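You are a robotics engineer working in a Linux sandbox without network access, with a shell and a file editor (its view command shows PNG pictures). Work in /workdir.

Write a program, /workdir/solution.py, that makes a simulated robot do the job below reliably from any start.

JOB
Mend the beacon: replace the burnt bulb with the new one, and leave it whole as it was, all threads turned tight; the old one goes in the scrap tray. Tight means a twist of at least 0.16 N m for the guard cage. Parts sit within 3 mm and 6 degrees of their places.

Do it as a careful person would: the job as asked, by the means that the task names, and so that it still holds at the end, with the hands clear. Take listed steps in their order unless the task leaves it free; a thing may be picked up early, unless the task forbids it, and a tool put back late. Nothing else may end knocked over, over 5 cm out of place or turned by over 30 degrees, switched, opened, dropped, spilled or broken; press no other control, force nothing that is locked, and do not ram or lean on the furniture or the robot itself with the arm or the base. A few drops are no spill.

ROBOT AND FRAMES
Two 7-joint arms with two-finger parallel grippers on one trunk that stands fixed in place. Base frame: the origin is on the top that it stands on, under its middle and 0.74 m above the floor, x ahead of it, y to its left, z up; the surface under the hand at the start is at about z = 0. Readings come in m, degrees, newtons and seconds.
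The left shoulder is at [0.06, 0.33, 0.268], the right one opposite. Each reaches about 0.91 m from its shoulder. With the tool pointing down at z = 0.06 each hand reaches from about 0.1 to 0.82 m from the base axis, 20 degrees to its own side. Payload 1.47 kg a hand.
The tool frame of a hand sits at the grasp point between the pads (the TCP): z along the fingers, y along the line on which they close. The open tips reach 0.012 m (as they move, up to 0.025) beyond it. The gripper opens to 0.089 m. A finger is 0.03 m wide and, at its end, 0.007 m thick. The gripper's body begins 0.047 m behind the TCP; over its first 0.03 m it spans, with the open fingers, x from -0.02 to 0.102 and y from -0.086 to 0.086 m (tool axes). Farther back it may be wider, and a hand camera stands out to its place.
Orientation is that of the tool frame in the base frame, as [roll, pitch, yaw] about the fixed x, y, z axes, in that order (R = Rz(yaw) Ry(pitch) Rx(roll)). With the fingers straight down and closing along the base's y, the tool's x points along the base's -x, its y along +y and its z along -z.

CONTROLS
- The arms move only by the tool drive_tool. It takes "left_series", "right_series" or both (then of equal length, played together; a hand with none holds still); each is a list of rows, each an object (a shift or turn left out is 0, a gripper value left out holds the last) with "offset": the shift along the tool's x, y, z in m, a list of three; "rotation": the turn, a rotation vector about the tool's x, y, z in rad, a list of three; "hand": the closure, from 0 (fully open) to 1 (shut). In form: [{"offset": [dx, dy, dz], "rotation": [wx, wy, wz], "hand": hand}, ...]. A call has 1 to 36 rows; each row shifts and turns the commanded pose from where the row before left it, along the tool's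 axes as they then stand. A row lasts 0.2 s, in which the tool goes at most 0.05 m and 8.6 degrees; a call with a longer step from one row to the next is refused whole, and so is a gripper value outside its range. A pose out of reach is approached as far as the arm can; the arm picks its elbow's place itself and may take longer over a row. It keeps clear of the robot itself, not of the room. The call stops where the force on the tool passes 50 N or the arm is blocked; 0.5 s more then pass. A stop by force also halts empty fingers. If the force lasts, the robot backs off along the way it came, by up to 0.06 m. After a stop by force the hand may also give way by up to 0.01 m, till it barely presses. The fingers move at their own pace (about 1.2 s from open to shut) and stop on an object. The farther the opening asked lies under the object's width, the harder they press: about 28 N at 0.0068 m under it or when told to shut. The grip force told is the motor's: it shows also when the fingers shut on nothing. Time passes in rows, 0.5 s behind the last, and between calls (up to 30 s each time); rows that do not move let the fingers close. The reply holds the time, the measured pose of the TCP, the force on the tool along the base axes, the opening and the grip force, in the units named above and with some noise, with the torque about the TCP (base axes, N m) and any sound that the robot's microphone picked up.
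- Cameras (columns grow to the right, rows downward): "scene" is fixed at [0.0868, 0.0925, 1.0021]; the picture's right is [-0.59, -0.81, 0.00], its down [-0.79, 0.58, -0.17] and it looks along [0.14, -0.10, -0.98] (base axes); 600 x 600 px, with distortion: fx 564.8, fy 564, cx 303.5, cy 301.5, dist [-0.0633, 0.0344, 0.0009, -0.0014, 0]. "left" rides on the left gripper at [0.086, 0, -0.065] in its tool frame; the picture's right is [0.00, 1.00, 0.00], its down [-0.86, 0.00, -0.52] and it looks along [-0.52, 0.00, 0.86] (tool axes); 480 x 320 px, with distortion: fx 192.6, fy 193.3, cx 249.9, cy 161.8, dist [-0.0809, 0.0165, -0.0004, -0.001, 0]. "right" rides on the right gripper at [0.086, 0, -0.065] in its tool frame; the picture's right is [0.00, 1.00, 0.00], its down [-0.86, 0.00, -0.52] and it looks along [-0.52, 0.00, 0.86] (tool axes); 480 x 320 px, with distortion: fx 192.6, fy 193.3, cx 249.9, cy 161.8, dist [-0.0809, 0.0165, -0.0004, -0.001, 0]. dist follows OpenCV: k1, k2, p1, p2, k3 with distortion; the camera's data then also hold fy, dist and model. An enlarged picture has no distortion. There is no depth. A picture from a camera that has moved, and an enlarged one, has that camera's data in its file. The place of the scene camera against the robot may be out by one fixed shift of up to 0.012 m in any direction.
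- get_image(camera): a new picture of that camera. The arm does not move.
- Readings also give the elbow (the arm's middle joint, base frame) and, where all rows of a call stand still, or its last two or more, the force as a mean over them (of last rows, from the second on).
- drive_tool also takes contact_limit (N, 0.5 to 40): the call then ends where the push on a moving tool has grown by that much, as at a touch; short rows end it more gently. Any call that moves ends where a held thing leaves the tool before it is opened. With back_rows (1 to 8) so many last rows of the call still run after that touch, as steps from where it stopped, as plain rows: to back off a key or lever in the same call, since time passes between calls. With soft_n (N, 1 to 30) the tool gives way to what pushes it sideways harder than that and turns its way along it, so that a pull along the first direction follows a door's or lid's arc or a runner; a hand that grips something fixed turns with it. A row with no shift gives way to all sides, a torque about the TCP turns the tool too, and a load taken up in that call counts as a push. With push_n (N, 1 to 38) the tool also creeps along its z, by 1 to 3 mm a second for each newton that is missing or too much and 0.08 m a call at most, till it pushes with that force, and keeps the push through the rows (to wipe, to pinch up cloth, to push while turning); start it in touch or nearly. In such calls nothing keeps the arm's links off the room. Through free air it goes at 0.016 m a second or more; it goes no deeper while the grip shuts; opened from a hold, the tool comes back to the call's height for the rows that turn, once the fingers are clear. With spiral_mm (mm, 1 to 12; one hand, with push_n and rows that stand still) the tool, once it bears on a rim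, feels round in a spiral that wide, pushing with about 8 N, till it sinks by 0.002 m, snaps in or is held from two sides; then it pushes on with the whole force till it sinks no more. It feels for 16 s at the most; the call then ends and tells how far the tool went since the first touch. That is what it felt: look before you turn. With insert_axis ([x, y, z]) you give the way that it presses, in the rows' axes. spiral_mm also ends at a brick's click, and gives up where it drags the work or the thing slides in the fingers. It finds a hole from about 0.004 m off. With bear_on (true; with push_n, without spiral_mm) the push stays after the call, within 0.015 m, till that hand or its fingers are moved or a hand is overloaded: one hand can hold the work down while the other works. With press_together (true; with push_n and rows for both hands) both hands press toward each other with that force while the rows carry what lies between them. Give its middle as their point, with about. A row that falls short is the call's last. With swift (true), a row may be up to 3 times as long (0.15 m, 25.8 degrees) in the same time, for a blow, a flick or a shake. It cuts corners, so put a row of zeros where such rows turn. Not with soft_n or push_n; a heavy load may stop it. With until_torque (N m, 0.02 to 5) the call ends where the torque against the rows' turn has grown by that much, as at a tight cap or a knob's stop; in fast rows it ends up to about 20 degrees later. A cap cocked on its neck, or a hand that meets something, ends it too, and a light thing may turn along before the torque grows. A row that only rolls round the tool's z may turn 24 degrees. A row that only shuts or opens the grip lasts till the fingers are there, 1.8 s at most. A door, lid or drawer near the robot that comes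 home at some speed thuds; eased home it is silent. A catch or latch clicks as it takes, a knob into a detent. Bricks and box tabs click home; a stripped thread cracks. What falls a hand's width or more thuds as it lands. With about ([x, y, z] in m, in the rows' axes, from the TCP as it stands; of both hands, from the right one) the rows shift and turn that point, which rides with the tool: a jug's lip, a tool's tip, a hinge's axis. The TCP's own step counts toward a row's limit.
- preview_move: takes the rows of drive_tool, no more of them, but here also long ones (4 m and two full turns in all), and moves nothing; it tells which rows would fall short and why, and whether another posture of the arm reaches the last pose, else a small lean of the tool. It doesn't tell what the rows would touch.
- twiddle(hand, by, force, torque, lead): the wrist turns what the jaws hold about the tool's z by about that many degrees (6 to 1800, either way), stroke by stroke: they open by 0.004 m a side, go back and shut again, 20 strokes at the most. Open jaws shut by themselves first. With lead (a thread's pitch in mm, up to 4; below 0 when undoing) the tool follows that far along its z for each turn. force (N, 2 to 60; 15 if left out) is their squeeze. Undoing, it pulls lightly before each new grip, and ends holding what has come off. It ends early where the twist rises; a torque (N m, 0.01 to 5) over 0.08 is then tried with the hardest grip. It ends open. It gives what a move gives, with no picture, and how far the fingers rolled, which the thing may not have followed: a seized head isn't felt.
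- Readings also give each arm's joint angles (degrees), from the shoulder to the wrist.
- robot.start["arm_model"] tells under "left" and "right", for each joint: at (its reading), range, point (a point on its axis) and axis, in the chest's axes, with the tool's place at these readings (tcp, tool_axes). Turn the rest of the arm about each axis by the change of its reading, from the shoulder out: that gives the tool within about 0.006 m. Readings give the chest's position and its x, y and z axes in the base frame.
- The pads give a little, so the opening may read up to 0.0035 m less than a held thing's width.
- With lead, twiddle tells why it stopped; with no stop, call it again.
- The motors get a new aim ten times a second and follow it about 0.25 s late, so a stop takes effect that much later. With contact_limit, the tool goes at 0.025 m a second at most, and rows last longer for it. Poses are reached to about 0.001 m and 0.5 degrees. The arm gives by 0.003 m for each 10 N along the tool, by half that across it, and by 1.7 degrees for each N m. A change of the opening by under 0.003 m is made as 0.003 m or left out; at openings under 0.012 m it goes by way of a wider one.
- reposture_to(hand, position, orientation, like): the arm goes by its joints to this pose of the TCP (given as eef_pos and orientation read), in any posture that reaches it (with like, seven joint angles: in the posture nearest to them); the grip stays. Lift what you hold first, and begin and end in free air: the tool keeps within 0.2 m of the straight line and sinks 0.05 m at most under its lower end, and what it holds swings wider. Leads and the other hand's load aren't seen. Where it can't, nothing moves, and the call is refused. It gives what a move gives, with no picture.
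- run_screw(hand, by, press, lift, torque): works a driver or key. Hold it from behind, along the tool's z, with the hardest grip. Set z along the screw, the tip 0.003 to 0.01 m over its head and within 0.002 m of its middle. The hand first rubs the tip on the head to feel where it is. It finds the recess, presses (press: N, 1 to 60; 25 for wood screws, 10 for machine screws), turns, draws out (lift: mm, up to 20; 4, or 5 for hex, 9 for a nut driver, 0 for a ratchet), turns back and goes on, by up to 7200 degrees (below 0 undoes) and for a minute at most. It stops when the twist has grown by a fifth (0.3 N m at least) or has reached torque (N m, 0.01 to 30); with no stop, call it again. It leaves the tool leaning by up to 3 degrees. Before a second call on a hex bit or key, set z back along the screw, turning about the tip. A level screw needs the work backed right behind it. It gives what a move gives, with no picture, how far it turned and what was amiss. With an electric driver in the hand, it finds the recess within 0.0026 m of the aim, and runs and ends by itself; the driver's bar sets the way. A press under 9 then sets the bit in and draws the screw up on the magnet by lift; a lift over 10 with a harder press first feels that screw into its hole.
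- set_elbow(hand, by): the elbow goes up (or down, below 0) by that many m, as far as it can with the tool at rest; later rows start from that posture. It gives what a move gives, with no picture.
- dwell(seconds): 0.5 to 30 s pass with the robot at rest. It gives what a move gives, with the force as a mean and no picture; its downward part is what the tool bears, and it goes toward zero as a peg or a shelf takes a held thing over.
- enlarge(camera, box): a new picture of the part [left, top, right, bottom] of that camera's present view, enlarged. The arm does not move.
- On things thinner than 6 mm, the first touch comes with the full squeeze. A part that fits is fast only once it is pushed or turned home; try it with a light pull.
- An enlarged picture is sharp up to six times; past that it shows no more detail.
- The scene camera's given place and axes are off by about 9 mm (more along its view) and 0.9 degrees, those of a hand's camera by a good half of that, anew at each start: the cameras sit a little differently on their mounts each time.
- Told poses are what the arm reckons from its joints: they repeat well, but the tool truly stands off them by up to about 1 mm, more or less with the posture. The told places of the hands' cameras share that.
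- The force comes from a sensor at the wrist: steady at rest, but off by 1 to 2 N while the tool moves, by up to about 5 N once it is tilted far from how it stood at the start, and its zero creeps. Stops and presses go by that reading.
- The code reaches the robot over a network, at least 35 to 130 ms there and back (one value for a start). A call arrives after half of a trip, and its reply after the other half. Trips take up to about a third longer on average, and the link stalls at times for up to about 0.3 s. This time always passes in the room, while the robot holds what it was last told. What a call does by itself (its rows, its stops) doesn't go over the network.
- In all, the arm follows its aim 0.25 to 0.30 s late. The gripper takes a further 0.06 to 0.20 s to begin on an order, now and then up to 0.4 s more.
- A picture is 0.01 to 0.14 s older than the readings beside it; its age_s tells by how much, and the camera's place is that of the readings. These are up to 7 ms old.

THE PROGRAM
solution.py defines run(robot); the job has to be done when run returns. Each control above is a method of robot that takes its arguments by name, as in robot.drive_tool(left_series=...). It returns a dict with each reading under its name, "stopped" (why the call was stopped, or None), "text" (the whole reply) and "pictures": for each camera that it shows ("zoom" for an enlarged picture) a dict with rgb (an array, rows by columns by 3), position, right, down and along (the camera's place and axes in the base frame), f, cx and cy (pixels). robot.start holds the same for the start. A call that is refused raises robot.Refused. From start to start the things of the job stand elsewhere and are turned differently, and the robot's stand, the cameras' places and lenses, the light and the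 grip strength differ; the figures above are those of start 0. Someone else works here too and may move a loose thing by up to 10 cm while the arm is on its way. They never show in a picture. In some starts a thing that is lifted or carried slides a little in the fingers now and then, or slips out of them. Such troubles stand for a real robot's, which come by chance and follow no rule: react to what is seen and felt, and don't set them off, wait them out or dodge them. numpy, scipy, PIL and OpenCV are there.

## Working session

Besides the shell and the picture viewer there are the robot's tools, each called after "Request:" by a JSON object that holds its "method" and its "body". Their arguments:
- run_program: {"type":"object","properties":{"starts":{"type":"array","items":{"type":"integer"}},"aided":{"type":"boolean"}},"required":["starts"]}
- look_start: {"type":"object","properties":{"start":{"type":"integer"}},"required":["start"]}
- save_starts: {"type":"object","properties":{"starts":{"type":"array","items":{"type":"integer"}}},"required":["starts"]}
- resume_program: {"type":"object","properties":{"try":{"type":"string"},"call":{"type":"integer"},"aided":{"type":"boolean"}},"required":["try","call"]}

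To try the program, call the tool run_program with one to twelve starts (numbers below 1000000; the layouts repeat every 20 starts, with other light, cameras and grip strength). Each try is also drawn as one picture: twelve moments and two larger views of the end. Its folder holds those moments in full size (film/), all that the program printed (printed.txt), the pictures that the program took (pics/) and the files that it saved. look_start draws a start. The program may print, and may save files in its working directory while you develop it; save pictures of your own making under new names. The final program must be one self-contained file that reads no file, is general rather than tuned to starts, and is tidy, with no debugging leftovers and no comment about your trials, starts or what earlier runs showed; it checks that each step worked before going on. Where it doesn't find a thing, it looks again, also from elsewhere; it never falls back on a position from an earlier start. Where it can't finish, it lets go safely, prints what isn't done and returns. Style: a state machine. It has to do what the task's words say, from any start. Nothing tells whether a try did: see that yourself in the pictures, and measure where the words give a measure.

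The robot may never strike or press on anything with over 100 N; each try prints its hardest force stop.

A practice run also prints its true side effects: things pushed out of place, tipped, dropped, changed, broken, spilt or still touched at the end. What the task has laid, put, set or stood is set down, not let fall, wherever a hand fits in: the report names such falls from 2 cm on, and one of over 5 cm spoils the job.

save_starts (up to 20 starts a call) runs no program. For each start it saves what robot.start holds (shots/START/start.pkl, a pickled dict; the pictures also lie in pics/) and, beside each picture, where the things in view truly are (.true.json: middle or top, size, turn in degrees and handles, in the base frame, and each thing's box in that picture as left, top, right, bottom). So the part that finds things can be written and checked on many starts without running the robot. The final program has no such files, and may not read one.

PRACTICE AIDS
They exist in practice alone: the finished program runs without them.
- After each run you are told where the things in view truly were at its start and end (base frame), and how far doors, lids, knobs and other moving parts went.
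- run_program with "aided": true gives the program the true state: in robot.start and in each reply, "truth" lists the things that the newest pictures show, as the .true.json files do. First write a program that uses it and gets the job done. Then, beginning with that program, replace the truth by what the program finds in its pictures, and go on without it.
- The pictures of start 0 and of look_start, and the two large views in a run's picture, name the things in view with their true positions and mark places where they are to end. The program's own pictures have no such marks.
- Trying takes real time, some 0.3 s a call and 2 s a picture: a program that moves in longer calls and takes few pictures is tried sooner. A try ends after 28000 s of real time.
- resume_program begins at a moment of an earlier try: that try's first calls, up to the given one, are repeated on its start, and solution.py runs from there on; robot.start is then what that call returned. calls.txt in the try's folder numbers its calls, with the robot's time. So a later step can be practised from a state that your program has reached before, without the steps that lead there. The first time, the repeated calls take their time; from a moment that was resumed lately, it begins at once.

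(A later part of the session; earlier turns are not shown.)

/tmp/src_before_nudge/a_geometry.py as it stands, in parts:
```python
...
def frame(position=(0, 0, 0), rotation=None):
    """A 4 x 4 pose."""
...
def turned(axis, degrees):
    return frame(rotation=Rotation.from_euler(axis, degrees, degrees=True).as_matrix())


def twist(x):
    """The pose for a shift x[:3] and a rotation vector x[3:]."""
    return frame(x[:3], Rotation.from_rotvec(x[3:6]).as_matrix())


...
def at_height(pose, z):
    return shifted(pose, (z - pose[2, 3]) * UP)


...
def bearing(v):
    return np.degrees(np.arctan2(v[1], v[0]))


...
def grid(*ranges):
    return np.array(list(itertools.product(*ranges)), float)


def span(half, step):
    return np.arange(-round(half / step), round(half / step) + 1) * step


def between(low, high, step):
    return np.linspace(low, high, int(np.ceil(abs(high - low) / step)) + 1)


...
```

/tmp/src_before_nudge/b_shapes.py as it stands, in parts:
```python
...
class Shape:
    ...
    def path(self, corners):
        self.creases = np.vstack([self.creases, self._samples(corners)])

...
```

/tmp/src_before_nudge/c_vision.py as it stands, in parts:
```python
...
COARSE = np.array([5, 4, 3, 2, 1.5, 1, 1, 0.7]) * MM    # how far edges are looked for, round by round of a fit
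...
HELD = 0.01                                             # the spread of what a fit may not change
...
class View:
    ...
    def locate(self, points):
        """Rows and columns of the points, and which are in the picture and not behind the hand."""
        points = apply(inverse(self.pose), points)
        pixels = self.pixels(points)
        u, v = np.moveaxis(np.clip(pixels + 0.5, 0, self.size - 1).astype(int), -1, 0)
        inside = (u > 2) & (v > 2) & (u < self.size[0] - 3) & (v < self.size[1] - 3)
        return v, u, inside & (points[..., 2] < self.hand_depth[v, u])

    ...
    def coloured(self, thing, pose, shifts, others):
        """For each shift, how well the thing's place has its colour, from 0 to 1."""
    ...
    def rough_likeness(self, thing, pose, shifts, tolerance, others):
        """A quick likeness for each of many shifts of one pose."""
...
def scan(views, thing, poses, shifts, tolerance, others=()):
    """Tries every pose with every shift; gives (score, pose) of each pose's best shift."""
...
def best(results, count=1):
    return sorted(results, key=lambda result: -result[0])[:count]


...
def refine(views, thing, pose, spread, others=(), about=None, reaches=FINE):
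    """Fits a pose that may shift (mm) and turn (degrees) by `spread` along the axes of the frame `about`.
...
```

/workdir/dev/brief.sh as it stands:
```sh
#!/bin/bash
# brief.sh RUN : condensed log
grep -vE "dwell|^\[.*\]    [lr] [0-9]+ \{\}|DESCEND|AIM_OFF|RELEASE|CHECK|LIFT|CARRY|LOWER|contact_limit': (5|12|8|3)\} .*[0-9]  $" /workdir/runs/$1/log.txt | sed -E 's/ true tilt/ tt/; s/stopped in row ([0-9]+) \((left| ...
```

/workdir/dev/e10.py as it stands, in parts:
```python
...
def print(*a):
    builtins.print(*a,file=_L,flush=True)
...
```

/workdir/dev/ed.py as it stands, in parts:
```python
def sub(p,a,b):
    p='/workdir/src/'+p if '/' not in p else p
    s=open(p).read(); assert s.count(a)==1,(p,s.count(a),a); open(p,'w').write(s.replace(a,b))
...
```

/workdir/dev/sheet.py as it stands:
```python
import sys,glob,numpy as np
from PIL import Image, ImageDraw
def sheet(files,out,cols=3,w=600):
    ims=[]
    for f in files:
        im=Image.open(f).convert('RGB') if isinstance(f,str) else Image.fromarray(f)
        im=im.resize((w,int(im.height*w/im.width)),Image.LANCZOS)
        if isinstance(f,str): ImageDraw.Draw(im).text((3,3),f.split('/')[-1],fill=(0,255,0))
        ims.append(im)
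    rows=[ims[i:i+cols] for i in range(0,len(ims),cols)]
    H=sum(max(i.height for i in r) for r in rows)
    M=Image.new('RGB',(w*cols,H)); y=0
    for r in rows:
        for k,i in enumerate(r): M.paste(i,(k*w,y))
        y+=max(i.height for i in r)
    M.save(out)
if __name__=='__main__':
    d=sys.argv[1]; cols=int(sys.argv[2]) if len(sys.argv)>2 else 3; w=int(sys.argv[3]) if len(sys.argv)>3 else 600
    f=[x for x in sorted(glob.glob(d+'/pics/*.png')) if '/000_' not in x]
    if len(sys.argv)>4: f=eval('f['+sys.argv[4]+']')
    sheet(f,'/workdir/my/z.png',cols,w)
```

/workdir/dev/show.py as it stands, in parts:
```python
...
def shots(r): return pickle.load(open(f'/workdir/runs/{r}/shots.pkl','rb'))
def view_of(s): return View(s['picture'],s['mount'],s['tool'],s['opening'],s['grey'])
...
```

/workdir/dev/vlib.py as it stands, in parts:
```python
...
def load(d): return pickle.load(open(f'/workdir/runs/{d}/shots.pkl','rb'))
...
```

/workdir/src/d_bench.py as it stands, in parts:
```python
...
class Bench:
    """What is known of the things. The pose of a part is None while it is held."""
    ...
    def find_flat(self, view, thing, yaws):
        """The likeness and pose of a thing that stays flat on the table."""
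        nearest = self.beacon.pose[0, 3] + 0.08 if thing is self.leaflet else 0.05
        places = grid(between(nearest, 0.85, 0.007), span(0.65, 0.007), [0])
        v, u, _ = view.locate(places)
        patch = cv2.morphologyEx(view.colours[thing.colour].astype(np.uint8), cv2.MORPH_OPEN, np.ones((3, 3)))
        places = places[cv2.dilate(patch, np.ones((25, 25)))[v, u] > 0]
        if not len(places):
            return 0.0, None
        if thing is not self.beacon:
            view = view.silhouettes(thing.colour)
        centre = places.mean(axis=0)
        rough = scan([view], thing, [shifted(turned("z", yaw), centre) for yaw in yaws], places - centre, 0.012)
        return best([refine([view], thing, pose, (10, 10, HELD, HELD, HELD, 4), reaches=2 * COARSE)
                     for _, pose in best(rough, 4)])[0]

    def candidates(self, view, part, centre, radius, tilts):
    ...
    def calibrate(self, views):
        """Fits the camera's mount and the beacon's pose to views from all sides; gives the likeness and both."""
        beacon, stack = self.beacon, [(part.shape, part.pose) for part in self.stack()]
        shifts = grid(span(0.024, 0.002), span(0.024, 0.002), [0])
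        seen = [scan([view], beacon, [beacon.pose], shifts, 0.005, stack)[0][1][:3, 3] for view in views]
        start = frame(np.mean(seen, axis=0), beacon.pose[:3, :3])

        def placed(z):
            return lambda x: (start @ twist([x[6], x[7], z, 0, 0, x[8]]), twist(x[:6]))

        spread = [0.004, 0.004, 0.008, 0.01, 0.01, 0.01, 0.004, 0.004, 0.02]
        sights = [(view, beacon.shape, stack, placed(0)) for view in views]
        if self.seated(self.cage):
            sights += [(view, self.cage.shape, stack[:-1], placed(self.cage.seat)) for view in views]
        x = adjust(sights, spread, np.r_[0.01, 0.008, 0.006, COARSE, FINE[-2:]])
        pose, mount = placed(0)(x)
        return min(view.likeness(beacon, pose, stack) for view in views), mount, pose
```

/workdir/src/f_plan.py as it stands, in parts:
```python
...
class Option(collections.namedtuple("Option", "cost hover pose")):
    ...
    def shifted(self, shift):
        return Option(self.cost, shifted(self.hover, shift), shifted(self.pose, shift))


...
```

```bash
cd /workdir && dev/brief.sh 037_start106 190 | head -60; echo; dev/brief.sh 037_start101 190 | head -30; cat dev/show.py
```

```text
[  0    0.0] SURVEY   left elbow (36.9 378.9 561.0)
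[  5    8.3]   find_flat #0 1.1s beacon 0.67 (296.9 8.7 -0.0) tilt 0.0 yaw -90
[  5    8.3] CALIBRATE   left elbow (53.1 361.0 564.0)
[ 17   26.2]   calibrate #4 2.0s 4 views 0.36 mount (-5.1 -8.3 -9.0) [-0.4   0.61 -1.3 ] beacon (290.0 -1.1 -0.0) tilt 0.0 yaw -88
[ 20   32.0]   find_flat #5 0.9s beacon 0.54 (296.9 -4.5 -0.0) tilt 0.0 yaw -90
[ 20   32.0] CALIBRATE   left elbow (24.9 315.1 563.0)
[ 32   49.5]   calibrate #9 1.8s 4 views 0.30 mount (-0.8 -4.4 -6.8) [ 0.85 -0.44 -0.48] beacon (289.7 -0.3 -0.0) tilt 0.0 yaw -90
[ 35   54.8]   find_flat #10 0.9s beacon 0.66 (296.0 4.5 -0.0) tilt 0.0 yaw -90
[ 35   54.8] CALIBRATE   left elbow (152.0 249.2 539.0)
[ 47   72.2]   calibrate #14 1.4s 4 views 0.41 mount (-5.8 -6.7 -9.4) [ 0.22  0.71 -1.48] beacon (290.0 -1.0 -0.0) tilt 0.0 yaw -88
[ 50   76.9]   find_flat #15 0.6s beacon 0.72 (297.2 -10.0 -0.0) tilt 0.0 yaw -90
[ 50   76.9] CALIBRATE   left elbow (108.0 143.0 495.0)
[ 62   94.1]   calibrate #19 2.5s 4 views 0.44 mount (-6.2 -7.9 -10.0) [-0.13  0.72 -1.4 ] beacon (289.7 -1.0 -0.0) tilt 0.0 yaw -88
[ 67  109.0]   find_flat #20 1.3s beacon 0.37 (832.4 627.1 -0.0) tilt 0.0 yaw -87
[ 67  109.0] CALIBRATE   left elbow (-8.0 187.0 520.1)
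[ 68  109.0]    preview: left hand would fall short: row 15, 16, 17, 18, 19, 20 (row 15: the arm is stretched; short by 0.012 m and 1.0 degrees; no clear posture reaches the last pose f
[ 69  109.0]    preview: left hand would fall short: row 14, 15, 16, 17, 18, 19, 20 (row 14: the arm is stretched; short by 0.011 m and 1.0 degrees; no clear posture reaches the last po
[ 70  109.0]    preview: left hand would fall short: row 16, 17, 18, 19, 20, 21 (row 16: the arm is stretched; short by 0.02 m and 4.0 degrees; no clear posture reaches the last pose fr
[ 71  109.0]    preview: left hand would fall short: row 12, 13, 14, 15, 16, 17, 18 (row 12: the arm is stretched; short by 0.013 m and 5.0 degrees; no clear posture reaches the last po
[ 77  122.9]   find_flat #21 1.3s beacon 0.64 (284.9 1.1 -0.0) tilt 0.0 yaw -90
[ 77  122.9] CALIBRATE   left elbow (216.9 216.0 494.2)
[ 89  142.7]   calibrate #25 1.7s 4 views 0.78 mount (-3.1 -8.3 -10.8) [ 0.01 -0.22  0.19] beacon (289.8 -0.7 -0.0) tilt 0.0 yaw -90
[ 89  142.7] TAKE_STOCK   left elbow (85.9 400.8 556.1)
[ 92  152.7]   find_flat #26 5.0s leaflet 0.95 (588.9 -103.5 0.0) tilt 0.0 yaw -75 ERR (0.9 -3.5) tt 0 yaw -75.0
[ 95  161.9]   find_flat #27 3.8s leaflet 1.00 (588.3 -100.8 0.0) tilt 0.0 yaw -75 ERR (0.3 -0.8) tt 0 yaw -75.0
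[ 98  170.8]   find_flat #28 0.8s scrap tray 0.75 (298.7 -232.1 0.0) tilt 0.0 yaw 90
[101  175.6]   find_flat #29 1.1s scrap tray 0.94 (300.1 -231.6 0.0) tilt 0.0 yaw 90 ERR (0.1 -1.6) tt 0 yaw -90.0
[101  175.6] SEARCH new bulb  left elbow (283.9 297.0 461.1)
[104  180.8]   candidates #30 3.9s new bulb [0] 0.65 (257.2 185.5 29.1) tilt 0.3 yaw 6 ERR (-0.8 -1.5 0.1) tt 0 yaw 70.0 | 0.42 (510.4 -130.0 29.0) tilt 2.9 yaw 42 ERR (252.4 -317.0 0.0) tru
[105  180.8]   confirm #31 0.3s new bulb 0.69 (258.1 186.1 29.1) tilt 0.5 yaw 11 ERR (0.1 -0.9 0.1) tt 0 yaw 70.0
[105  180.8] APPROACH guard cage TABLE left elbow (295.1 442.1 411.8)
[109  189.6]   confirm #32 1.3s guard cage 0.75 (289.9 -0.4 106.1) tilt 0.1 yaw -90 ERR (-0.1 -0.4 0.1) tt 0 yaw -90.0
[112  196.1] UNSCREW guard cage TABLE left elbow (307.0 424.8 404.0)
[138  256.0]   in_hand #33 1.3s guard cage 0.73 hold (0.3 -0.7 105.0) swing 0.2 | (289.7 -0.9 196.6) tilt 0.1 yaw 130 ERR (-0.3 -0.9 -0.4) tt 0 yaw -50.0
[141  262.4]   in_hand #34 0.4s guard cage 0.76 hold (0.2 -0.8 105.0) swing 0.2 | (380.3 219.6 159.2) tilt 0.5 yaw 122 ERR (-0.7 -0.4 0.2) tt 0 yaw -58.0
[146  279.0]    l 26 {'cl': 3} p=(380.4 220.6 105.2) F=[-0.1, 0.7, 0.3] Tz=0.0 w=0.0319 j7=92.3 e=0.46 STOP20  
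[149  282.6]   confirm #35 0.6s guard cage 0.73 (380.2 220.6 48.1) tilt 0.3 yaw -178 ERR (0.2 -0.4 0.1) tt 0 yaw -58.0
[149  282.6] APPROACH dome TABLE left elbow (117.1 551.1 458.9)
[153  288.1]   confirm #36 0.2s dome 0.69 (289.7 -0.8 95.6) tilt 0.1 yaw -90 ERR (-0.3 -0.8 0.6) tt 0 yaw -90.0
[159  298.7]   in_hand #37 0.2s dome 0.58 hold (-0.1 -0.4 52.9) swing 0.3 | (289.2 -0.4 168.5) tilt 0.1 yaw -90 ERR (-0.8 -0.4 -0.5) tt 0 yaw -90.0
[162  302.8]   in_hand #38 0.1s dome 0.81 hold (-0.0 -0.6 52.8) swing 0.3 | (419.9 -99.8 147.5) tilt 0.6 yaw -80 ERR (-1.1 -0.8 0.5) tt 1 yaw -80.0
[166  317.4]    l 24 {'cl': 3} p=(420.4 -99.2 52.3) F=[0.0, -0.1, 0.1] Tz=0.01 w=0.0508 j7=109.1 e=0.45 STOP18  
[169  321.1]   confirm #39 0.1s dome 0.91 (420.5 -99.0 37.9) tilt 0.4 yaw -80 ERR (-0.5 -0.0 0.9) tt 0 yaw -80.0
[169  321.1] APPROACH holding collar TABLE left elbow (270.1 283.0 474.1)
[173  325.2]   confirm #40 0.2s holding collar 0.87 (290.1 -0.4 75.5) tilt 0.1 yaw -90 ERR (0.1 -0.4 0.5) tt 0 yaw -90.0
[176  329.4]   confirm #41 0.2s holding collar 0.80 (290.0 -0.9 75.5) tilt 0.0 yaw -90 ERR (-0.0 -0.9 0.5) tt 0 yaw -90.0
[182  340.3]   in_hand #42 0.1s holding collar 0.83 hold (1.5 -0.5 36.3) swing 0.4 | (290.5 -1.2 144.0) tilt 0.1 yaw -89 ERR (0.5 -1.2 -0.0) tt 0 yaw -90.0
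[186  348.1]   in_hand #43 0.1s holding collar 0.86 hold (1.5 -0.6 36.3) swing 0.4 | (339.3 360.0 121.7) tilt 0.6 yaw -98 ERR (0.3 -1.0 -0.3) tt 1 yaw -100.0
[191  363.8]    l 24 {'cl': 3} p=(339.6 361.8 36.6) F=[0.2, 0.9, 0.5] Tz=0.01 w=0.0404 j7=-42.1 e=0.29 STOP18  
[194  367.9]   confirm #44 0.1s holding collar 0.80 (339.7 360.0 13.2) tilt 0.2 yaw -98 ERR (-0.3 -1.0 0.2) tt 0 yaw -101.0
[194  367.9] APPROACH burnt bulb TRAY left elbow (4.9 620.1 305.1)
[199  374.3]   confirm #45 0.4s burnt bulb 0.70 (290.1 -0.8 87.0) tilt 0.1 yaw -90 ERR (0.1 -0.8 0.0) tt 0 yaw -90.0
[205  383.4]   in_hand #46 0.4s burnt bulb 0.74 hold (-0.2 -0.6 46.0) swing 1.2 | (290.8 -0.7 117.9) tilt 1.1 yaw -89 ERR (0.8 -1.7 0.9) tt 0 yaw -90.0
[208  388.4]   in_hand #47 0.2s burnt bulb 0.65 hold (-0.2 -0.7 46.1) swing 1.2 | (300.2 -232.0 138.5) tilt 1.3 yaw -89 ERR (1.2 -1.0 0.5) tt 0 yaw -90.0
[209  388.4]   find_flat #48 0.9s scrap tray 0.93 (300.9 -232.1 0.0) tilt 0.0 yaw 90 ERR (0.9 -2.1) tt 0 yaw -90.0
[212  403.2]    l 24 {'cl': 3} p=(300.1 -231.4 50.6) F=[0.2, 0.5, 0.8] Tz=0.01 w=0.0216 j7=37.8 e=0.39 STOP18  
[215  407.0]   confirm #49 0.2s burnt bulb 0.77 (300.3 -232.2 33.9) tilt 0.2 yaw -30 ERR (0.3 -1.2 0.9) tt 0 yaw -90.0
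[215  407.0] APPROACH new bulb SOCKET left elbow (276.1 190.0 417.9)
[218  412.4]   confirm #50 0.3s new bulb 0.86 (257.9 186.1 29.3) tilt 0.2 yaw 10 ERR (-0.1 -0.9 0.3) tt 0 yaw 70.0
[222  417.8]   between_jaws #51 0.1s new bulb 0.79 (258.2 186.7 28.8) tilt 0.2 yaw 10 ERR (0.2 -0.3 -0.2) tt 0 yaw 70.0

[  0    0.0] SURVEY   left elbow (-8.2 477.1 518.0)
[  5    9.0]   find_flat #0 2.4s beacon 0.31 (643.4 120.5 0.0) tilt 0.0 yaw -72
[  5    9.0] CALIBRATE   left elbow (94.0 320.1 564.0)
[ 19   32.1]   calibrate #4 2.4s 4 views 0.00 mount (2.9 -0.9 11.3) [ 0.46 -0.88 -0.69] beacon (639.2 107.6 0.0) tilt 0.0 yaw -73
[ 22   38.4]   find_flat #5 1.1s beacon 0.53 (294.6 56.2 -0.0) tilt 0.0 yaw -90
[ 22   38.4] CALIBRATE   left elbow (83.0 115.1 472.9)
[ 34   56.8]   calibrate #9 1.8s 4 views 0.82 mount (3.6 2.4 -13.7) [-0.04 -0.07  0.5 ] beacon (290.9 51.0 -0.0) tilt 0.0 yaw -90
[ 34   56.8] TAKE_STOCK   left elbow (-69.0 232.9 518.0)
[ 37   62.1]   find_flat #10 2.6s leaflet 1.00 (562.6 -28.0 -0.0) tilt 0.0 yaw -79 ERR (2.6 -0.0) tt 0 yaw -79.0
[ 40   68.0]   find_flat #11 4.4s leaflet 0.97 (560.9 -27.2 -0.0) tilt 0.0 yaw -79 ERR (0.9 0.8) tt 0 yaw -79.0
[ 43   75.6]   find_flat #12 0.7s scrap tray 0.75 (301.8 -177.9 0.0) tilt 0.0 yaw 90 ERR (1.8 2.1) tt 0 yaw -90.0
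[ 46   80.2]   find_flat #13 0.9s scrap tray 0.93 (301.1 -179.3 0.0) tilt 0.0 yaw 90 ERR (1.1 0.7) tt 0 yaw -90.0
[ 46   80.2] SEARCH new bulb  left elbow (96.1 157.1 507.1)
[ 50   86.4]   candidates #14 2.8s new bulb [0] 0.55 (443.3 163.4 29.1) tilt 1.2 yaw 46 ERR (162.3 -132.6 0.1) tt 0 yaw -77.0 | 0.49 (280.9 298.1 29.0) tilt 0.6 yaw 51 ERR (-0.1 2.1 -0.0) tr
[ 51   86.4]   confirm #15 0.2s new bulb 0.33 (432.8 163.5 29.1) tilt 3.0 yaw 44 ERR (151.8 -132.5 0.1) tt 0 yaw -77.0
[ 58  102.3]   pinpoint #17 26.8s new bulb 0.29 (448.5 163.9 32.0) tilt 23.0 yaw 75 ERR (167.5 -132.1 3.0) tt 0 yaw -77.0
[ 59  102.3]   confirm #18 0.2s new bulb 0.00 (280.9 298.1 29.0) tilt 0.6 yaw 51 ERR (-0.1 2.1 -0.0) tt 0 yaw -77.0
[ 60  102.3]   confirm #19 0.3s new bulb 0.07 (540.4 184.3 29.0) tilt 1.2 yaw -10 ERR (259.4 -111.7 0.0) tt 0 yaw -77.0
[ 60  102.3]   candidates #19 32.2s new bulb [97] 0.46 (561.9 194.7 16.0) tilt 96.8 yaw -58 ERR (280.9 -101.3 -13.0) tt 0 yaw -77.0 | 0.41 (104.7 357.6 15.8) tilt 97.2 yaw -130 ERR (-176.3 6
[ 61  102.3]   confirm #20 0.2s new bulb 0.20 (572.3 186.4 16.0) tilt 96.8 yaw -64 ERR (291.3 -109.6 -13.0) tt 0 yaw -77.0
[ 62  102.3]   confirm #21 0.1s new bulb 0.00 (104.7 357.6 15.8) tilt 97.2 yaw -130 ERR (-176.3 61.6 -13.2) tt 0 yaw -77.0
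[ 63  102.3]   confirm #22 0.1s new bulb 0.00 (109.7 349.6 15.8) tilt 96.9 yaw -134 ERR (-171.3 53.6 -13.2) tt 0 yaw -77.0
[ 63  102.3]   candidates #22 2.0s new bulb [180] 0.44 (499.8 -187.9 28.9) tilt 176.4 yaw 162 ERR (218.8 -483.9 -0.1) tt 0 yaw -77.0 | 0.44 (499.8 -187.9 28.9) tilt 176.4 yaw 162 ERR (218.8 
[ 64  102.3]   confirm #23 0.1s new bulb 0.00 (499.8 -187.9 28.9) tilt 176.4 yaw 162 ERR (218.8 -483.9 -0.1) tt 0 yaw -77.0
[ 65  102.3]   confirm #24 0.1s new bulb 0.00 (499.8 -187.9 28.9) tilt 176.4 yaw 162 ERR (218.8 -483.9 -0.1) tt 0 yaw -77.0
[ 66  102.3]   confirm #25 0.2s new bulb 0.00 (507.4 -198.2 28.9) tilt 178.8 yaw 161 ERR (226.4 -494.2 -0.1) tt 0 yaw -77.0
[ 70  168.6]   candidates #26 3.3s new bulb [0] 0.58 (281.1 297.4 29.1) tilt 0.5 yaw 39 ERR (0.1 1.4 0.1) tt 0 yaw -77.0 | 0.40 (733.5 54.9 28.8) tilt 2.2 yaw 16 ERR (452.5 -241.1 -0.2) true
[ 71  168.6]   confirm #27 0.2s new bulb 0.69 (282.1 296.0 29.2) tilt 0.5 yaw 43 ERR (1.1 -0.0 0.2) tt 0 yaw -77.0
[ 71  168.6] APPROACH guard cage TABLE left elbow (111.0 72.9 409.1)
[ 75  179.0]   confirm #28 1.6s guard cage 0.71 (290.6 50.4 106.0) tilt 0.1 yaw -90 ERR (0.6 0.4 0.0) tt 0 yaw -90.0
"""show.py RUN i j k ... : views with the overlay of what the program believed"""
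from vlib import *
def shots(r): return pickle.load(open(f'/workdir/runs/{r}/shots.pkl','rb'))
def view_of(s): return View(s['picture'],s['mount'],s['tool'],s['opening'],s['grey'])
def bench_of(s):
    b=Bench()
    for t in (b.beacon,b.tray,b.leaflet,*b.parts): t.pose=s['poses'].get(t.name)
    return b
def part_of(b,n): return next(p for p in b.parts if p.name==n)
if __name__=='__main__':
    ims=[]; r=None
    for a in sys.argv[1:]:
        if '_' in a: r=a; S=shots(r); continue
        s=S[int(a)]; b=bench_of(s); v=view_of(s)
        items=[(t.shape,t.pose) for t in b.things()]
        if s['part'] and s['part'] not in s['poses'] and s['hold'] is not None and s['state'] in('lift','aim_off','lower'): items.append((part_of(b,s['part']).shape,s['tool']@s['hold']))
        im=draw(v,items if os.environ.get('OV','1')=='1' else [],others=items)
        cv2.putText(im,f"{r} #{a} {s['state']}",(5,20),0,0.7,(0,255,0),2); ims.append(im)
    sheet(ims,'/workdir/my/z.png',2 if len(ims)<7 else 3,800 if len(ims)<7 else 600)
```

```bash
cd /workdir && grep -h "calibrate #" runs/*/log.txt | awk '{print $0}' | grep -oE "[0-9] views [0-9.]+" | sort | uniq -c; ls runs/037_start106; nproc
```

```text
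      1 4 views 0.00
      1 4 views 0.30
      1 4 views 0.36
      1 4 views 0.41
      1 4 views 0.44
      1 4 views 0.67
      1 4 views 0.69
      1 4 views 0.70
      1 4 views 0.71
      1 4 views 0.72
      3 4 views 0.73
      3 4 views 0.74
      1 4 views 0.75
      8 4 views 0.76
      5 4 views 0.77
      3 4 views 0.78
      3 4 views 0.79
      2 4 views 0.80
      8 4 views 0.81
      4 4 views 0.82
      5 4 views 0.83
      4 4 views 0.84
      1 4 views 0.87
calls.txt
film
film.png
log.txt
pics
printed.txt
shots.pkl
snaps.pkl
solution.py
2
```

```bash
cd /workdir/dev && python3 show.py 037_start101 0 5 037_start106 0 1 2 3 && grep -h "find_flat.*beacon" ../runs/*/log.txt | grep -oE "beacon [0-9.]+" | sort | uniq -c | awk '{printf "%s:%s ", $3,$1}'; cat vlib.py | head -40
```

```text
0.31:1 0.35:1 0.37:1 0.43:1 0.44:1 0.45:1 0.53:3 0.54:2 0.57:1 0.61:1 0.62:1 0.63:3 0.64:2 0.65:4 0.66:2 0.67:2 0.68:2 0.69:1 0.70:3 0.71:1 0.72:2 0.73:1 0.74:5 0.75:3 0.76:2 0.77:2 0.78:5 0.79:3 0.81:1 import sys,pickle,glob,os,time
for f in ('a_geometry','b_shapes','c_vision','d_bench'): exec(open(f'/workdir/src/{f}.py').read())
np.set_printoptions(precision=2,suppress=True,linewidth=200)
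from sheet import sheet
RUNS=['013_start1','013_start2']+[f'014_start{i}' for i in range(3,13)]
def load(d): return pickle.load(open(f'/workdir/runs/{d}/shots.pkl','rb'))
def mkview(s,mount=None,grey=None,h='left'):
    st=s['state']; p=list(s['pics'].values())[0]
    tool=frame(st[h+'_eef_pos'],Rotation.from_euler('xyz',st[h+'_orientation'],degrees=True).as_matrix())
    return View(p,np.eye(4) if mount is None else mount,tool,st[h+'_gripper_width'],grey)
def truth(s): return {t['name']:t for t in s['truth'] if 'centre' in t}
def draw(view,items,k=2,others=()):
    im=cv2.resize(np.clip(view.rgb,0,255).astype(np.uint8),None,fx=k,fy=k,interpolation=cv2.INTER_CUBIC)
    for shape,pose in items:
        r=max(1.0,0.5*MM/view.pixel_size(pose[:3,3]))
        P,px,n,o,w=view.match(shape,pose,[a for a in others if a[0] is not shape],r)
        for q,ok in zip(px,(w>0)&(abs(o)<r)):
            cv2.circle(im,tuple(np.round(((q+0.5)*k-0.5)*8).astype(int).tolist()),9,(0,255,0) if ok else (255,0,255),-1,cv2.LINE_AA,3)
    return im
```

View /workdir/my/z.png

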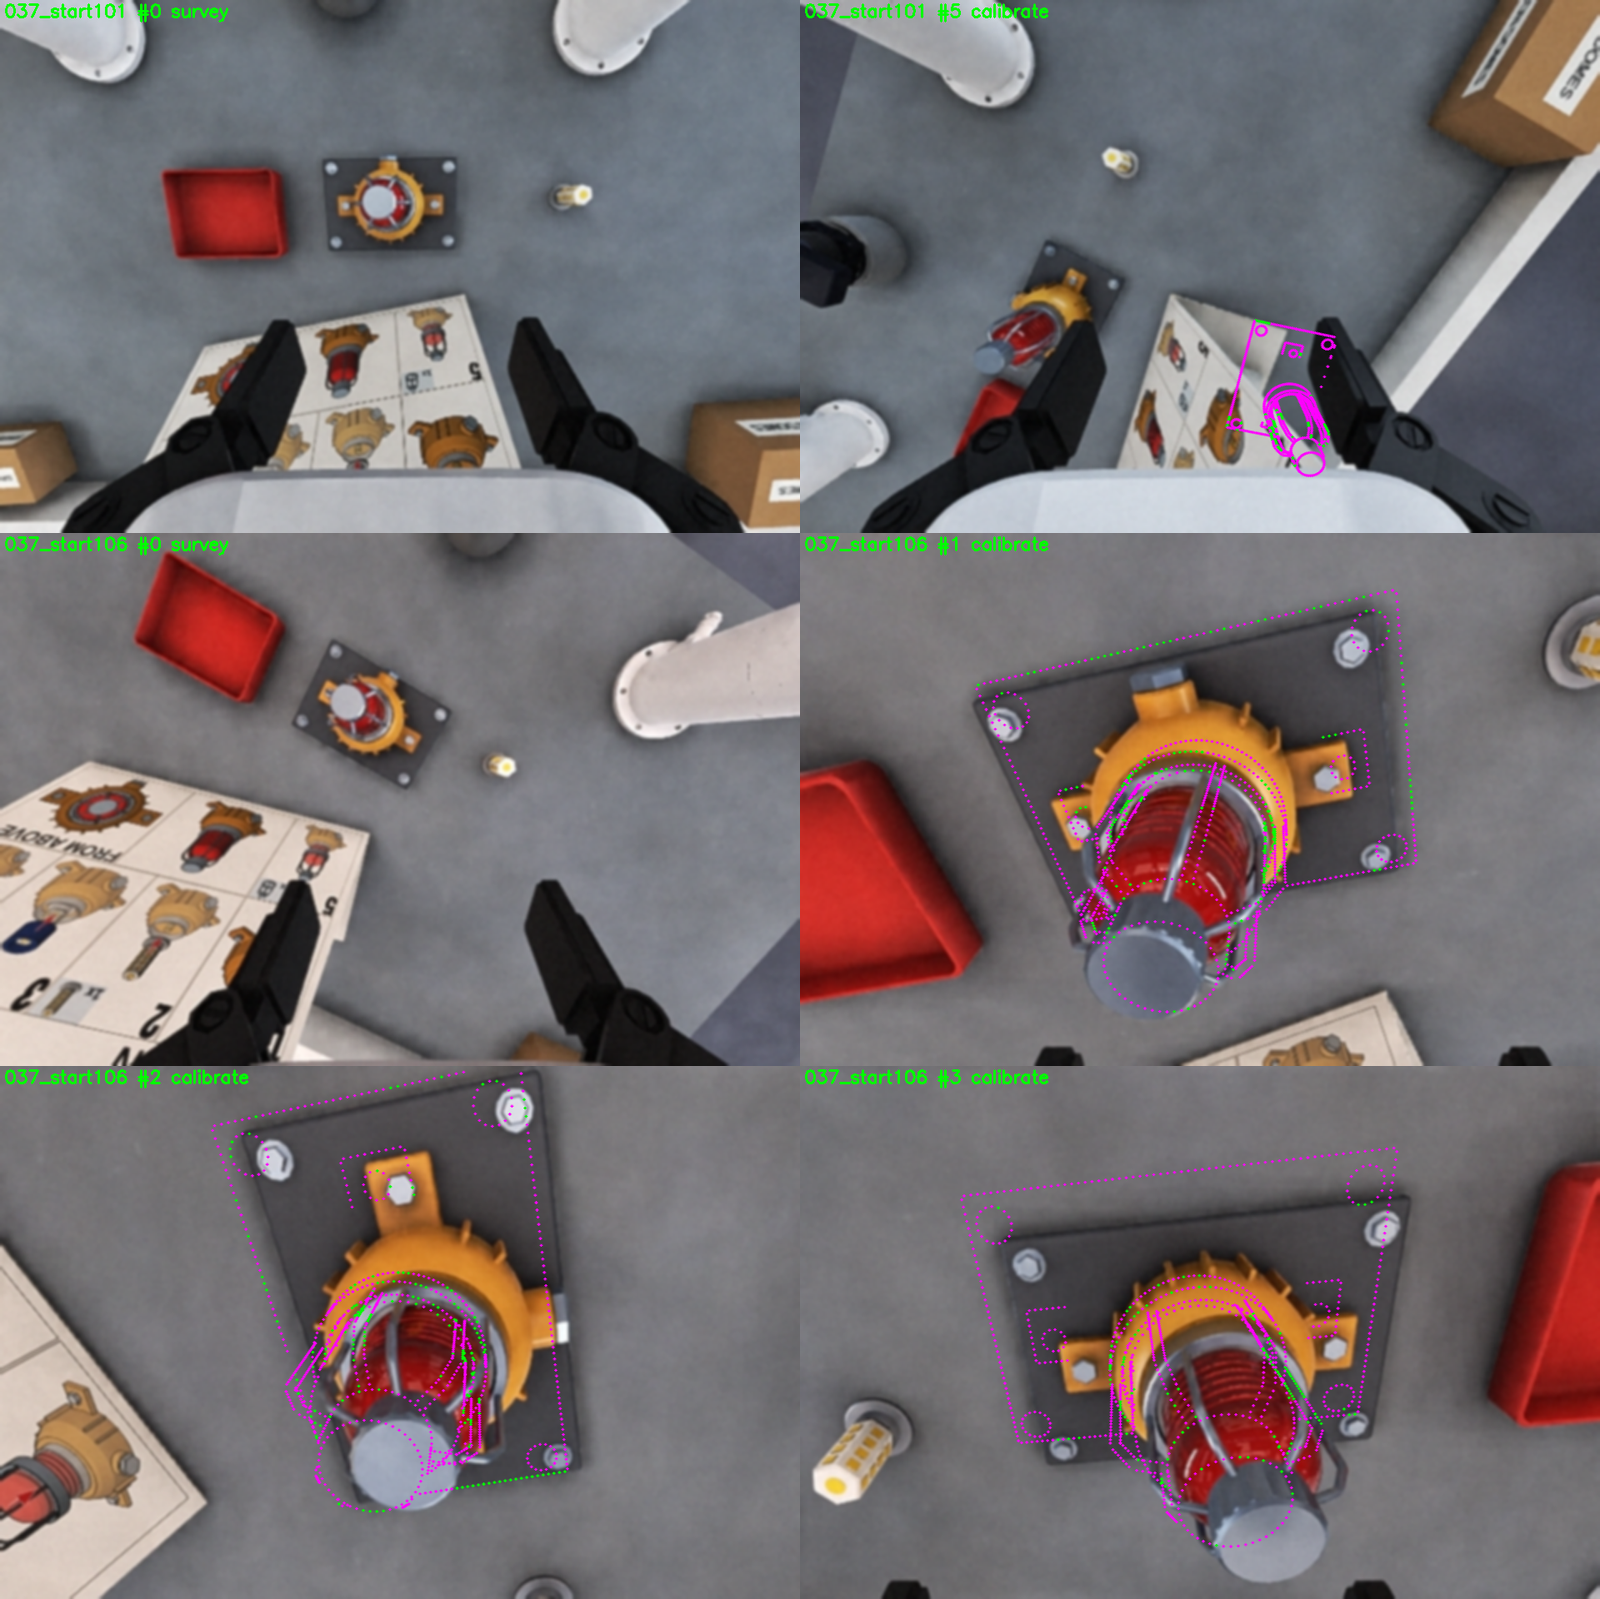

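```bash
cd /workdir/dev && cat > collect.py <<'EOF'
from show import *
out=[]
for r in sorted(glob.glob('/workdir/runs/0[1-9][0-9]_*')):
    r=os.path.basename(r)
    try: S=shots(r)
    except Exception: continue
    if not S or 'picture' not in S[0] or S[0]['state']!='survey': continue
    k=0
    while k<len(S) and S[k]['state'] in('survey','calibrate'): k+=1
    tr=next((s['truth'] for s in S if any('beacon' in n and 'dome' not in n for n in s['truth'])),None)
    cage=next((s['truth']['guard cage']['centre'] for s in S if 'guard cage' in s['truth']),None)
    out.append(dict(run=r,shots=S[:k],cage=cage))
    print(r,k,cage)
pickle.dump(out,open('/tmp/surveys.pkl','wb'))
EOF
python3 collect.py | tail -60
```

```text
016_start0 5 [0.29, 0.05, 0.106]
016_start1 5 [0.29, 0.05, 0.106]
017_start0 5 [0.29, 0.05, 0.106]
017_start1 5 [0.29, 0.05, 0.106]
017_start2 5 [0.29, 0.1, 0.106]
017_start3 5 [0.29, -0.05, 0.106]
018_start0 5 [0.29, 0.05, 0.106]
018_start1 5 [0.29, 0.05, 0.106]
018_start2 5 [0.29, 0.1, 0.106]
018_start3 5 [0.29, -0.05, 0.106]
020_start13 5 [0.34, 0.05, 0.106]
020_start14 5 [0.29, 0.1, 0.106]
020_start15 5 [0.34, 0.0, 0.106]
020_start16 5 [0.29, 0.1, 0.106]
023_start14 5 [0.29, 0.1, 0.106]
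023_start17 5 [0.29, 0.05, 0.106]
023_start18 5 [0.34, 0.1, 0.106]
023_start19 5 [0.34, 0.1, 0.106]
025_start22 5 [0.29, 0.1, 0.106]
026_start40 5 [0.29, 0.05, 0.106]
026_start41 5 [0.29, 0.05, 0.106]
026_start42 5 [0.29, 0.1, 0.106]
026_start43 5 [0.29, -0.05, 0.106]
026_start44 5 [0.34, 0.15, 0.106]
026_start45 5 [0.34, 0.15, 0.106]
026_start46 5 [0.29, 0.0, 0.106]
026_start47 5 [0.29, 0.0, 0.106]
026_start48 5 [0.29, -0.05, 0.106]
026_start49 5 [0.29, -0.05, 0.106]
026_start50 5 [0.34, 0.05, 0.106]
026_start51 5 [0.34, 0.05, 0.106]
027_start52 5 [0.34, 0.15, 0.106]
027_start53 6 [0.34, 0.05, 0.106]
027_start54 5 [0.29, 0.1, 0.106]
027_start55 5 [0.34, 0.0, 0.106]
027_start56 5 [0.29, 0.1, 0.106]
027_start57 5 [0.29, 0.05, 0.106]
027_start58 5 [0.34, 0.1, 0.106]
027_start59 5 [0.34, 0.1, 0.106]
037_start100 5 [0.29, 0.05, 0.106]
037_start101 10 [0.29, 0.05, 0.106]
037_start102 5 [0.29, 0.1, 0.106]
037_start103 5 [0.29, -0.05, 0.106]
037_start104 5 [0.34, 0.15, 0.106]
037_start105 5 [0.34, 0.15, 0.106]
037_start106 26 [0.29, 0.0, 0.106]
037_start107 5 [0.29, 0.0, 0.106]
037_start108 5 [0.29, -0.05, 0.106]
037_start109 5 [0.29, -0.05, 0.106]
037_start110 5 [0.34, 0.05, 0.106]
037_start111 5 [0.34, 0.05, 0.106]
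```

```bash
cd /workdir/dev && cat > t16.py <<'EOF'
from show import *
D=pickle.load(open('/tmp/surveys.pkl','rb'))
for d in D:
    if d['run'] not in ('037_start101','027_start53','037_start106'): continue
    for i,s in enumerate(d['shots']):
        if s['picture']['rgb'].shape[1]<400 or not (i%5==0 or i in(20,21,1)): continue
        v=view_of(s); b=Bench(); thing=b.beacon
        places = grid(between(0.05, 0.85, 0.007), span(0.65, 0.007), [0])
        vv, u, _ = v.locate(places)
        patch = cv2.morphologyEx(v.colours[thing.colour].astype(np.uint8), cv2.MORPH_OPEN, np.ones((3, 3)))
        places = places[cv2.dilate(patch, np.ones((25, 25)))[vv, u] > 0]
        centre = places.mean(axis=0)
        rough = scan([v], thing, [shifted(turned("z", yaw), centre) for yaw in range(-180,0,6)], places - centre, 0.012)
        print(d['run'],i,s['picture']['rgb'].shape,d['cage'], 'grey',v.grey)
        for sc,p in best(rough,4):
            l,q=refine([v], thing, p, (10, 10, HELD, HELD, HELD, 4), reaches=2 * COARSE)
            print('   ',round(sc,2),p[:2,3]*1000,round(bearing(p[:3,0])),'->',round(l,2),q[:2,3]*1000,round(bearing(q[:3,0])))
        P=frame((*d['cage'][:2],0))@turned('z',-90)
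        sh=grid(span(0.021,0.007),span(0.021,0.007),[0])
        print('   true rough',round(v.rough_likeness(thing,P,sh,0.012,()).max(),2),'col',v.coloured(thing,P,sh,()).max(), 'ref',round(refine([v], thing, P, (10, 10, HELD, HELD, HELD, 4), reaches=2 * COARSE)[0],2))
EOF
python3 t16.py
```

```text
027_start53 0 (320, 480, 3) [0.34, 0.05, 0.106] grey [109.68 112.22 116.39]
    0.75 [335.22  49.  ] -90 -> 0.43 [336.38  48.37] -89
    0.65 [342.17  42.  ] -96 -> 0.34 [337.42  45.33] -92
    0.62 [342.17  42.  ] -84 -> 0.32 [338.86  46.63] -85
    0.61 [829.13  35.  ] -102 -> 0.43 [830.15  33.59] -104
   true rough 0.85 col 1.0 ref 0.43
027_start53 1 (320, 480, 3) [0.34, 0.05, 0.106] grey [109.24 112.63 118.09]
    0.65 [335.22  35.  ] -90 -> 0.53 [338.78  35.88] -89
    0.57 [773.48 630.  ] -108 -> 0.27 [774.95 622.71] -112
    0.56 [342.17  42.  ] -84 -> 0.42 [338.6   39.93] -87
    0.55 [349.13  42.  ] -78 -> 0.4 [345.65  39.73] -80
   true rough 0.65 col 1.0 ref 0.48
027_start53 5 (320, 480, 3) [0.34, 0.05, 0.106] grey [109.68 112.22 116.39]
    0.37 [356.09 133.  ] -168 -> 0.05 [361.91 128.54] -175
    0.36 [356.09  70.  ] -78 -> 0.05 [354.4   65.95] -75
    0.35 [363.04 133.  ] -174 -> 0.09 [364.18 130.85] -176
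    0.35 [356.09 133.  ] -72 -> 0.05 [358.59 129.7 ] -78
   true rough 0.85 col 0.9790209790209788 ref 0.32
037_start101 0 (320, 480, 3) [0.29, 0.05, 0.106] grey [110.25 117.51 125.43]
    0.72 [293.48  42.  ] -90 -> 0.29 [291.12  49.73] -89
    0.69 [293.48  42.  ] -84 -> 0.29 [291.11  49.42] -89
    0.64 [293.48  42.  ] -96 -> 0.29 [291.13  49.74] -89
    0.57 [648.26 119.  ] -72 -> 0.31 [643.4  120.53] -72
   true rough 0.84 col 0.9790209790209788 ref 0.28
037_start101 1 (320, 480, 3) [0.29, 0.05, 0.106] grey [110.25 117.51 125.43]
    0.67 [836.09 -21.  ] -174 -> 0.41 [834.45 -18.52] -176
    0.65 [822.17 -21.  ] -180 -> 0.38 [823.94 -19.13] -178
    0.64 [829.13 -14.  ] -168 -> 0.44 [832.21 -12.28] -168
    0.6 [836.09 -14.  ] -162 -> 0.38 [834.02 -14.05] -166
   true rough 0.0 col 0.0 ref 0.0
037_start101 5 (320, 480, 3) [0.29, 0.05, 0.106] grey [100.35 107.39 114.96]
    0.83 [300.43  56.  ] -84 -> 0.53 [296.9   56.13] -88
    0.8 [300.43  56.  ] -90 -> 0.52 [295.79  56.15] -89
    0.77 [293.48  56.  ] -96 -> 0.53 [294.58  56.16] -90
    0.74 [307.39  56.  ] -78 -> 0.42 [299.9   57.65] -85
   true rough 0.8 col 1.0 ref 0.54
037_start106 0 (320, 480, 3) [0.29, 0.0, 0.106] grey [123.27 120.71 123.53]
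    0.79 [300.43   7.  ] -90 -> 0.67 [296.92   8.75] -90
    0.67 [300.43   7.  ] -84 -> 0.67 [296.92   8.73] -90
    0.62 [300.43   7.  ] -96 -> 0.65 [296.94   9.24] -90
    0.57 [683.04 -77.  ] -6 -> 0.2 [683.36 -82.06] -7
   true rough 0.88 col 1.0 ref 0.66
037_start106 1 (320, 480, 3) [0.29, 0.0, 0.106] grey [123.27 120.71 123.53]
    0.92 [300.43   0.  ] -90 -> 0.34 [301.78   2.99] -90
    0.76 [307.39   7.  ] -84 -> 0.28 [302.91   3.18] -89
    0.73 [300.43   7.  ] -96 -> 0.34 [301.76   3.03] -90
    0.63 [307.39   7.  ] -78 -> 0.24 [304.15   3.27] -87
   true rough 0.86 col 0.9090909090909091 ref 0.18
037_start106 5 (320, 480, 3) [0.29, 0.0, 0.106] grey [125.5  125.29 130.38]
    0.66 [293.48  -7.  ] -90 -> 0.54 [296.85  -4.48] -90
    0.63 [293.48  -7.  ] -84 -> 0.54 [296.85  -4.48] -90
    0.61 [293.48   0.  ] -96 -> 0.54 [296.82  -4.45] -90
    0.59 [293.48  -7.  ] -78 -> 0.3 [301.65  -5.6 ] -86
   true rough 0.75 col 1.0 ref 0.54
037_start106 10 (320, 480, 3) [0.29, 0.0, 0.106] grey [127.66 125.23 128.8 ]
    0.76 [293.48   7.  ] -90 -> 0.66 [296.     4.51] -90
    0.68 [300.43   7.  ] -96 -> 0.66 [296.02   4.51] -90
    0.63 [300.43   7.  ] -84 -> 0.66 [296.01   4.51] -90
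    0.6 [676.09 161.  ] -144 -> 0.37 [679.3  164.23] -144
   true rough 0.76 col 0.9090909090909091 ref 0.66
037_start106 15 (320, 480, 3) [0.29, 0.0, 0.106] grey [118.88 116.53 119.59]
    0.87 [300.43  -7.  ] -90 -> 0.72 [297.18  -9.98] -90
    0.77 [300.43  -7.  ] -84 -> 0.71 [297.19 -10.  ] -90
    0.75 [300.43  -7.  ] -96 -> 0.71 [297.21  -9.98] -90
    0.62 [307.39  -7.  ] -78 -> 0.41 [304.28 -10.53] -84
   true rough 0.91 col 1.0 ref 0.72
037_start106 20 (320, 480, 3) [0.29, 0.0, 0.106] grey [124.08 125.73 131.2 ]
    0.51 [829.13 630.  ] -84 -> 0.37 [832.42 627.13] -87
    0.45 [836.09 609.  ] -90 -> 0.33 [833.15 613.63] -87
    0.43 [710.87 560.  ] -174 -> 0.22 [709.52 560.76] -174
    0.42 [836.09 637.  ] -78 -> 0.2 [837.31 632.09] -81
   true rough 0.39 col 1.0 ref 0.32
037_start106 21 (320, 480, 3) [0.29, 0.0, 0.106] grey [128.94 125.5  127.75]
    0.79 [286.52   0.  ] -90 -> 0.64 [284.87   1.12] -90
    0.71 [286.52   0.  ] -96 -> 0.64 [284.89   1.11] -90
    0.66 [696.96 -56.  ] -138 -> 0.29 [699.29 -56.22] -139
    0.63 [279.57   7.  ] -84 -> 0.64 [284.83   1.15] -90
   true rough 0.85 col 1.0 ref 0.64
037_start106 25 (320, 480, 3) [0.29, 0.0, 0.106] grey [123.27 120.71 123.53]
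    0.58 [293.48  -7.  ] -84 -> 0.27 [289.14 -12.16] -89
    0.55 [293.48  -7.  ] -90 -> 0.31 [288.08 -11.86] -90
    0.52 [293.48  -7.  ] -96 -> 0.33 [288.69 -11.  ] -90
    0.47 [300.43   0.  ] -78 -> 0.09 [298.83  -4.65] -80
   true rough 0.81 col 0.9090909090909091 ref 0.12
```

```bash
cd /workdir/dev && cat > p1.py <<'EOF'
from ed import *
sub('d_bench','''        return best([refine([view], thing, pose, (10, 10, HELD, HELD, HELD, 4), reaches=2 * COARSE)
                     for _, pose in best(rough, 4)])[0]
''','''        high = 10 if thing is self.beacon else HELD     # the beacon is found before the camera's place is measured
        likeness, pose = best([refine([view], thing, pose, (10, 10, high, HELD, HELD, 4), reaches=2 * COARSE)
                               for _, pose in best(rough, 4)])[0]
        return likeness, at_height(pose, 0)
''')
between('d_bench','''        shifts = grid(span(0.024, 0.002), span(0.024, 0.002), [0])
        seen = [scan''','''        spread = [0.004''','''        shifts, seen = grid(span(0.03, 0.003), span(0.03, 0.003), span(0.015, 0.005)), []
        for view in views:
            rough = scan([view], beacon, [beacon.pose], shifts, 0.004, stack)[0][1]
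            seen += list(refine([view], beacon, rough, (5, 5, 5, 0.5, 0.5, 2), stack, reaches=COARSE)[1][:3, 3])
        slopes = np.vstack([np.c_[-view.pose[:3, :3], np.eye(3, 2)] for view in views])
        first = np.linalg.lstsq(slopes, seen, rcond=None)[0]        # the camera's shift and the beacon's place
        start, camera = frame((*first[3:], 0), beacon.pose[:3, :3]), views[0].mount @ frame(first[:3])

        def placed(z):
            return lambda x: (start @ twist([x[6], x[7], z, 0, 0, x[8]]), camera @ twist(x[:6]))

''')
EOF
cat ed.py; cp -r ../src /tmp/src_before_038; python3 p1.py; grep -n "def calibrate" -A28 ../src/d_bench.py
```

```text
def sub(p,a,b):
    p='/workdir/src/'+p if '/' not in p else p
    s=open(p).read(); assert s.count(a)==1,(p,s.count(a),a); open(p,'w').write(s.replace(a,b))
def between(p,a,b,new):
    """replace from the start of a up to the start of b"""
    p='/workdir/src/'+p if '/' not in p else p
    s=open(p).read(); i=s.index(a); j=s.index(b,i+1); open(p,'w').write(s[:i]+new+s[j:])
236:    def calibrate(self, views):
237-        """Fits the camera's mount and the beacon's pose to views from all sides; gives the likeness and both."""
238-        beacon, stack = self.beacon, [(part.shape, part.pose) for part in self.stack()]
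239-        shifts = grid(span(0.024, 0.002), span(0.024, 0.002), [0])
240-        seen = [scan([view], beacon, [beacon.pose], shifts, 0.005, stack)[0][1][:3, 3] for view in views]
241-        start = frame(np.mean(seen, axis=0), beacon.pose[:3, :3])
242-
243-        def placed(z):
244-            return lambda x: (start @ twist([x[6], x[7], z, 0, 0, x[8]]), twist(x[:6]))
245-
246-        spread = [0.004, 0.004, 0.008, 0.01, 0.01, 0.01, 0.004, 0.004, 0.02]
247-        sights = [(view, beacon.shape, stack, placed(0)) for view in views]
248-        if self.seated(self.cage):
249-            sights += [(view, self.cage.shape, stack[:-1], placed(self.cage.seat)) for view in views]
250-        x = adjust(sights, spread, np.r_[0.01, 0.008, 0.006, COARSE, FINE[-2:]])
251-        pose, mount = placed(0)(x)
252-        return min(view.likeness(beacon, pose, stack) for view in views), mount, pose
253-
254-Traceback (most recent call last):
  File "/workdir/dev/p1.py", line 2, in <module>
    sub('d_bench','''        return best([refine([view], thing, pose, (10, 10, HELD, HELD, HELD, 4), reaches=2 * COARSE)
    ~~~^^^^^^^^^^^^^^^^^^^^^^^^^^^^^^^^^^^^^^^^^^^^^^^^^^^^^^^^^^^^^^^^^^^^^^^^^^^^^^^^^^^^^^^^^^^^^^^^^^^^^^^^^^^^^^^^^
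                         for _, pose in best(rough, 4)])[0]
                         ^^^^^^^^^^^^^^^^^^^^^^^^^^^^^^^^^^
    ...<3 lines>...
            return likeness, at_height(pose, 0)
            ^^^^^^^^^^^^^^^^^^^^^^^^^^^^^^^^^^^
    ''')
    ^^^^
  File "/workdir/dev/ed.py", line 3, in sub
    s=open(p).read(); assert s.count(a)==1,(p,s.count(a),a); open(p,'w').write(s.replace(a,b))
      ~~~~^^^
FileNotFoundError: [Errno 2] No such file or directory: '/workdir/src/d_bench'
```

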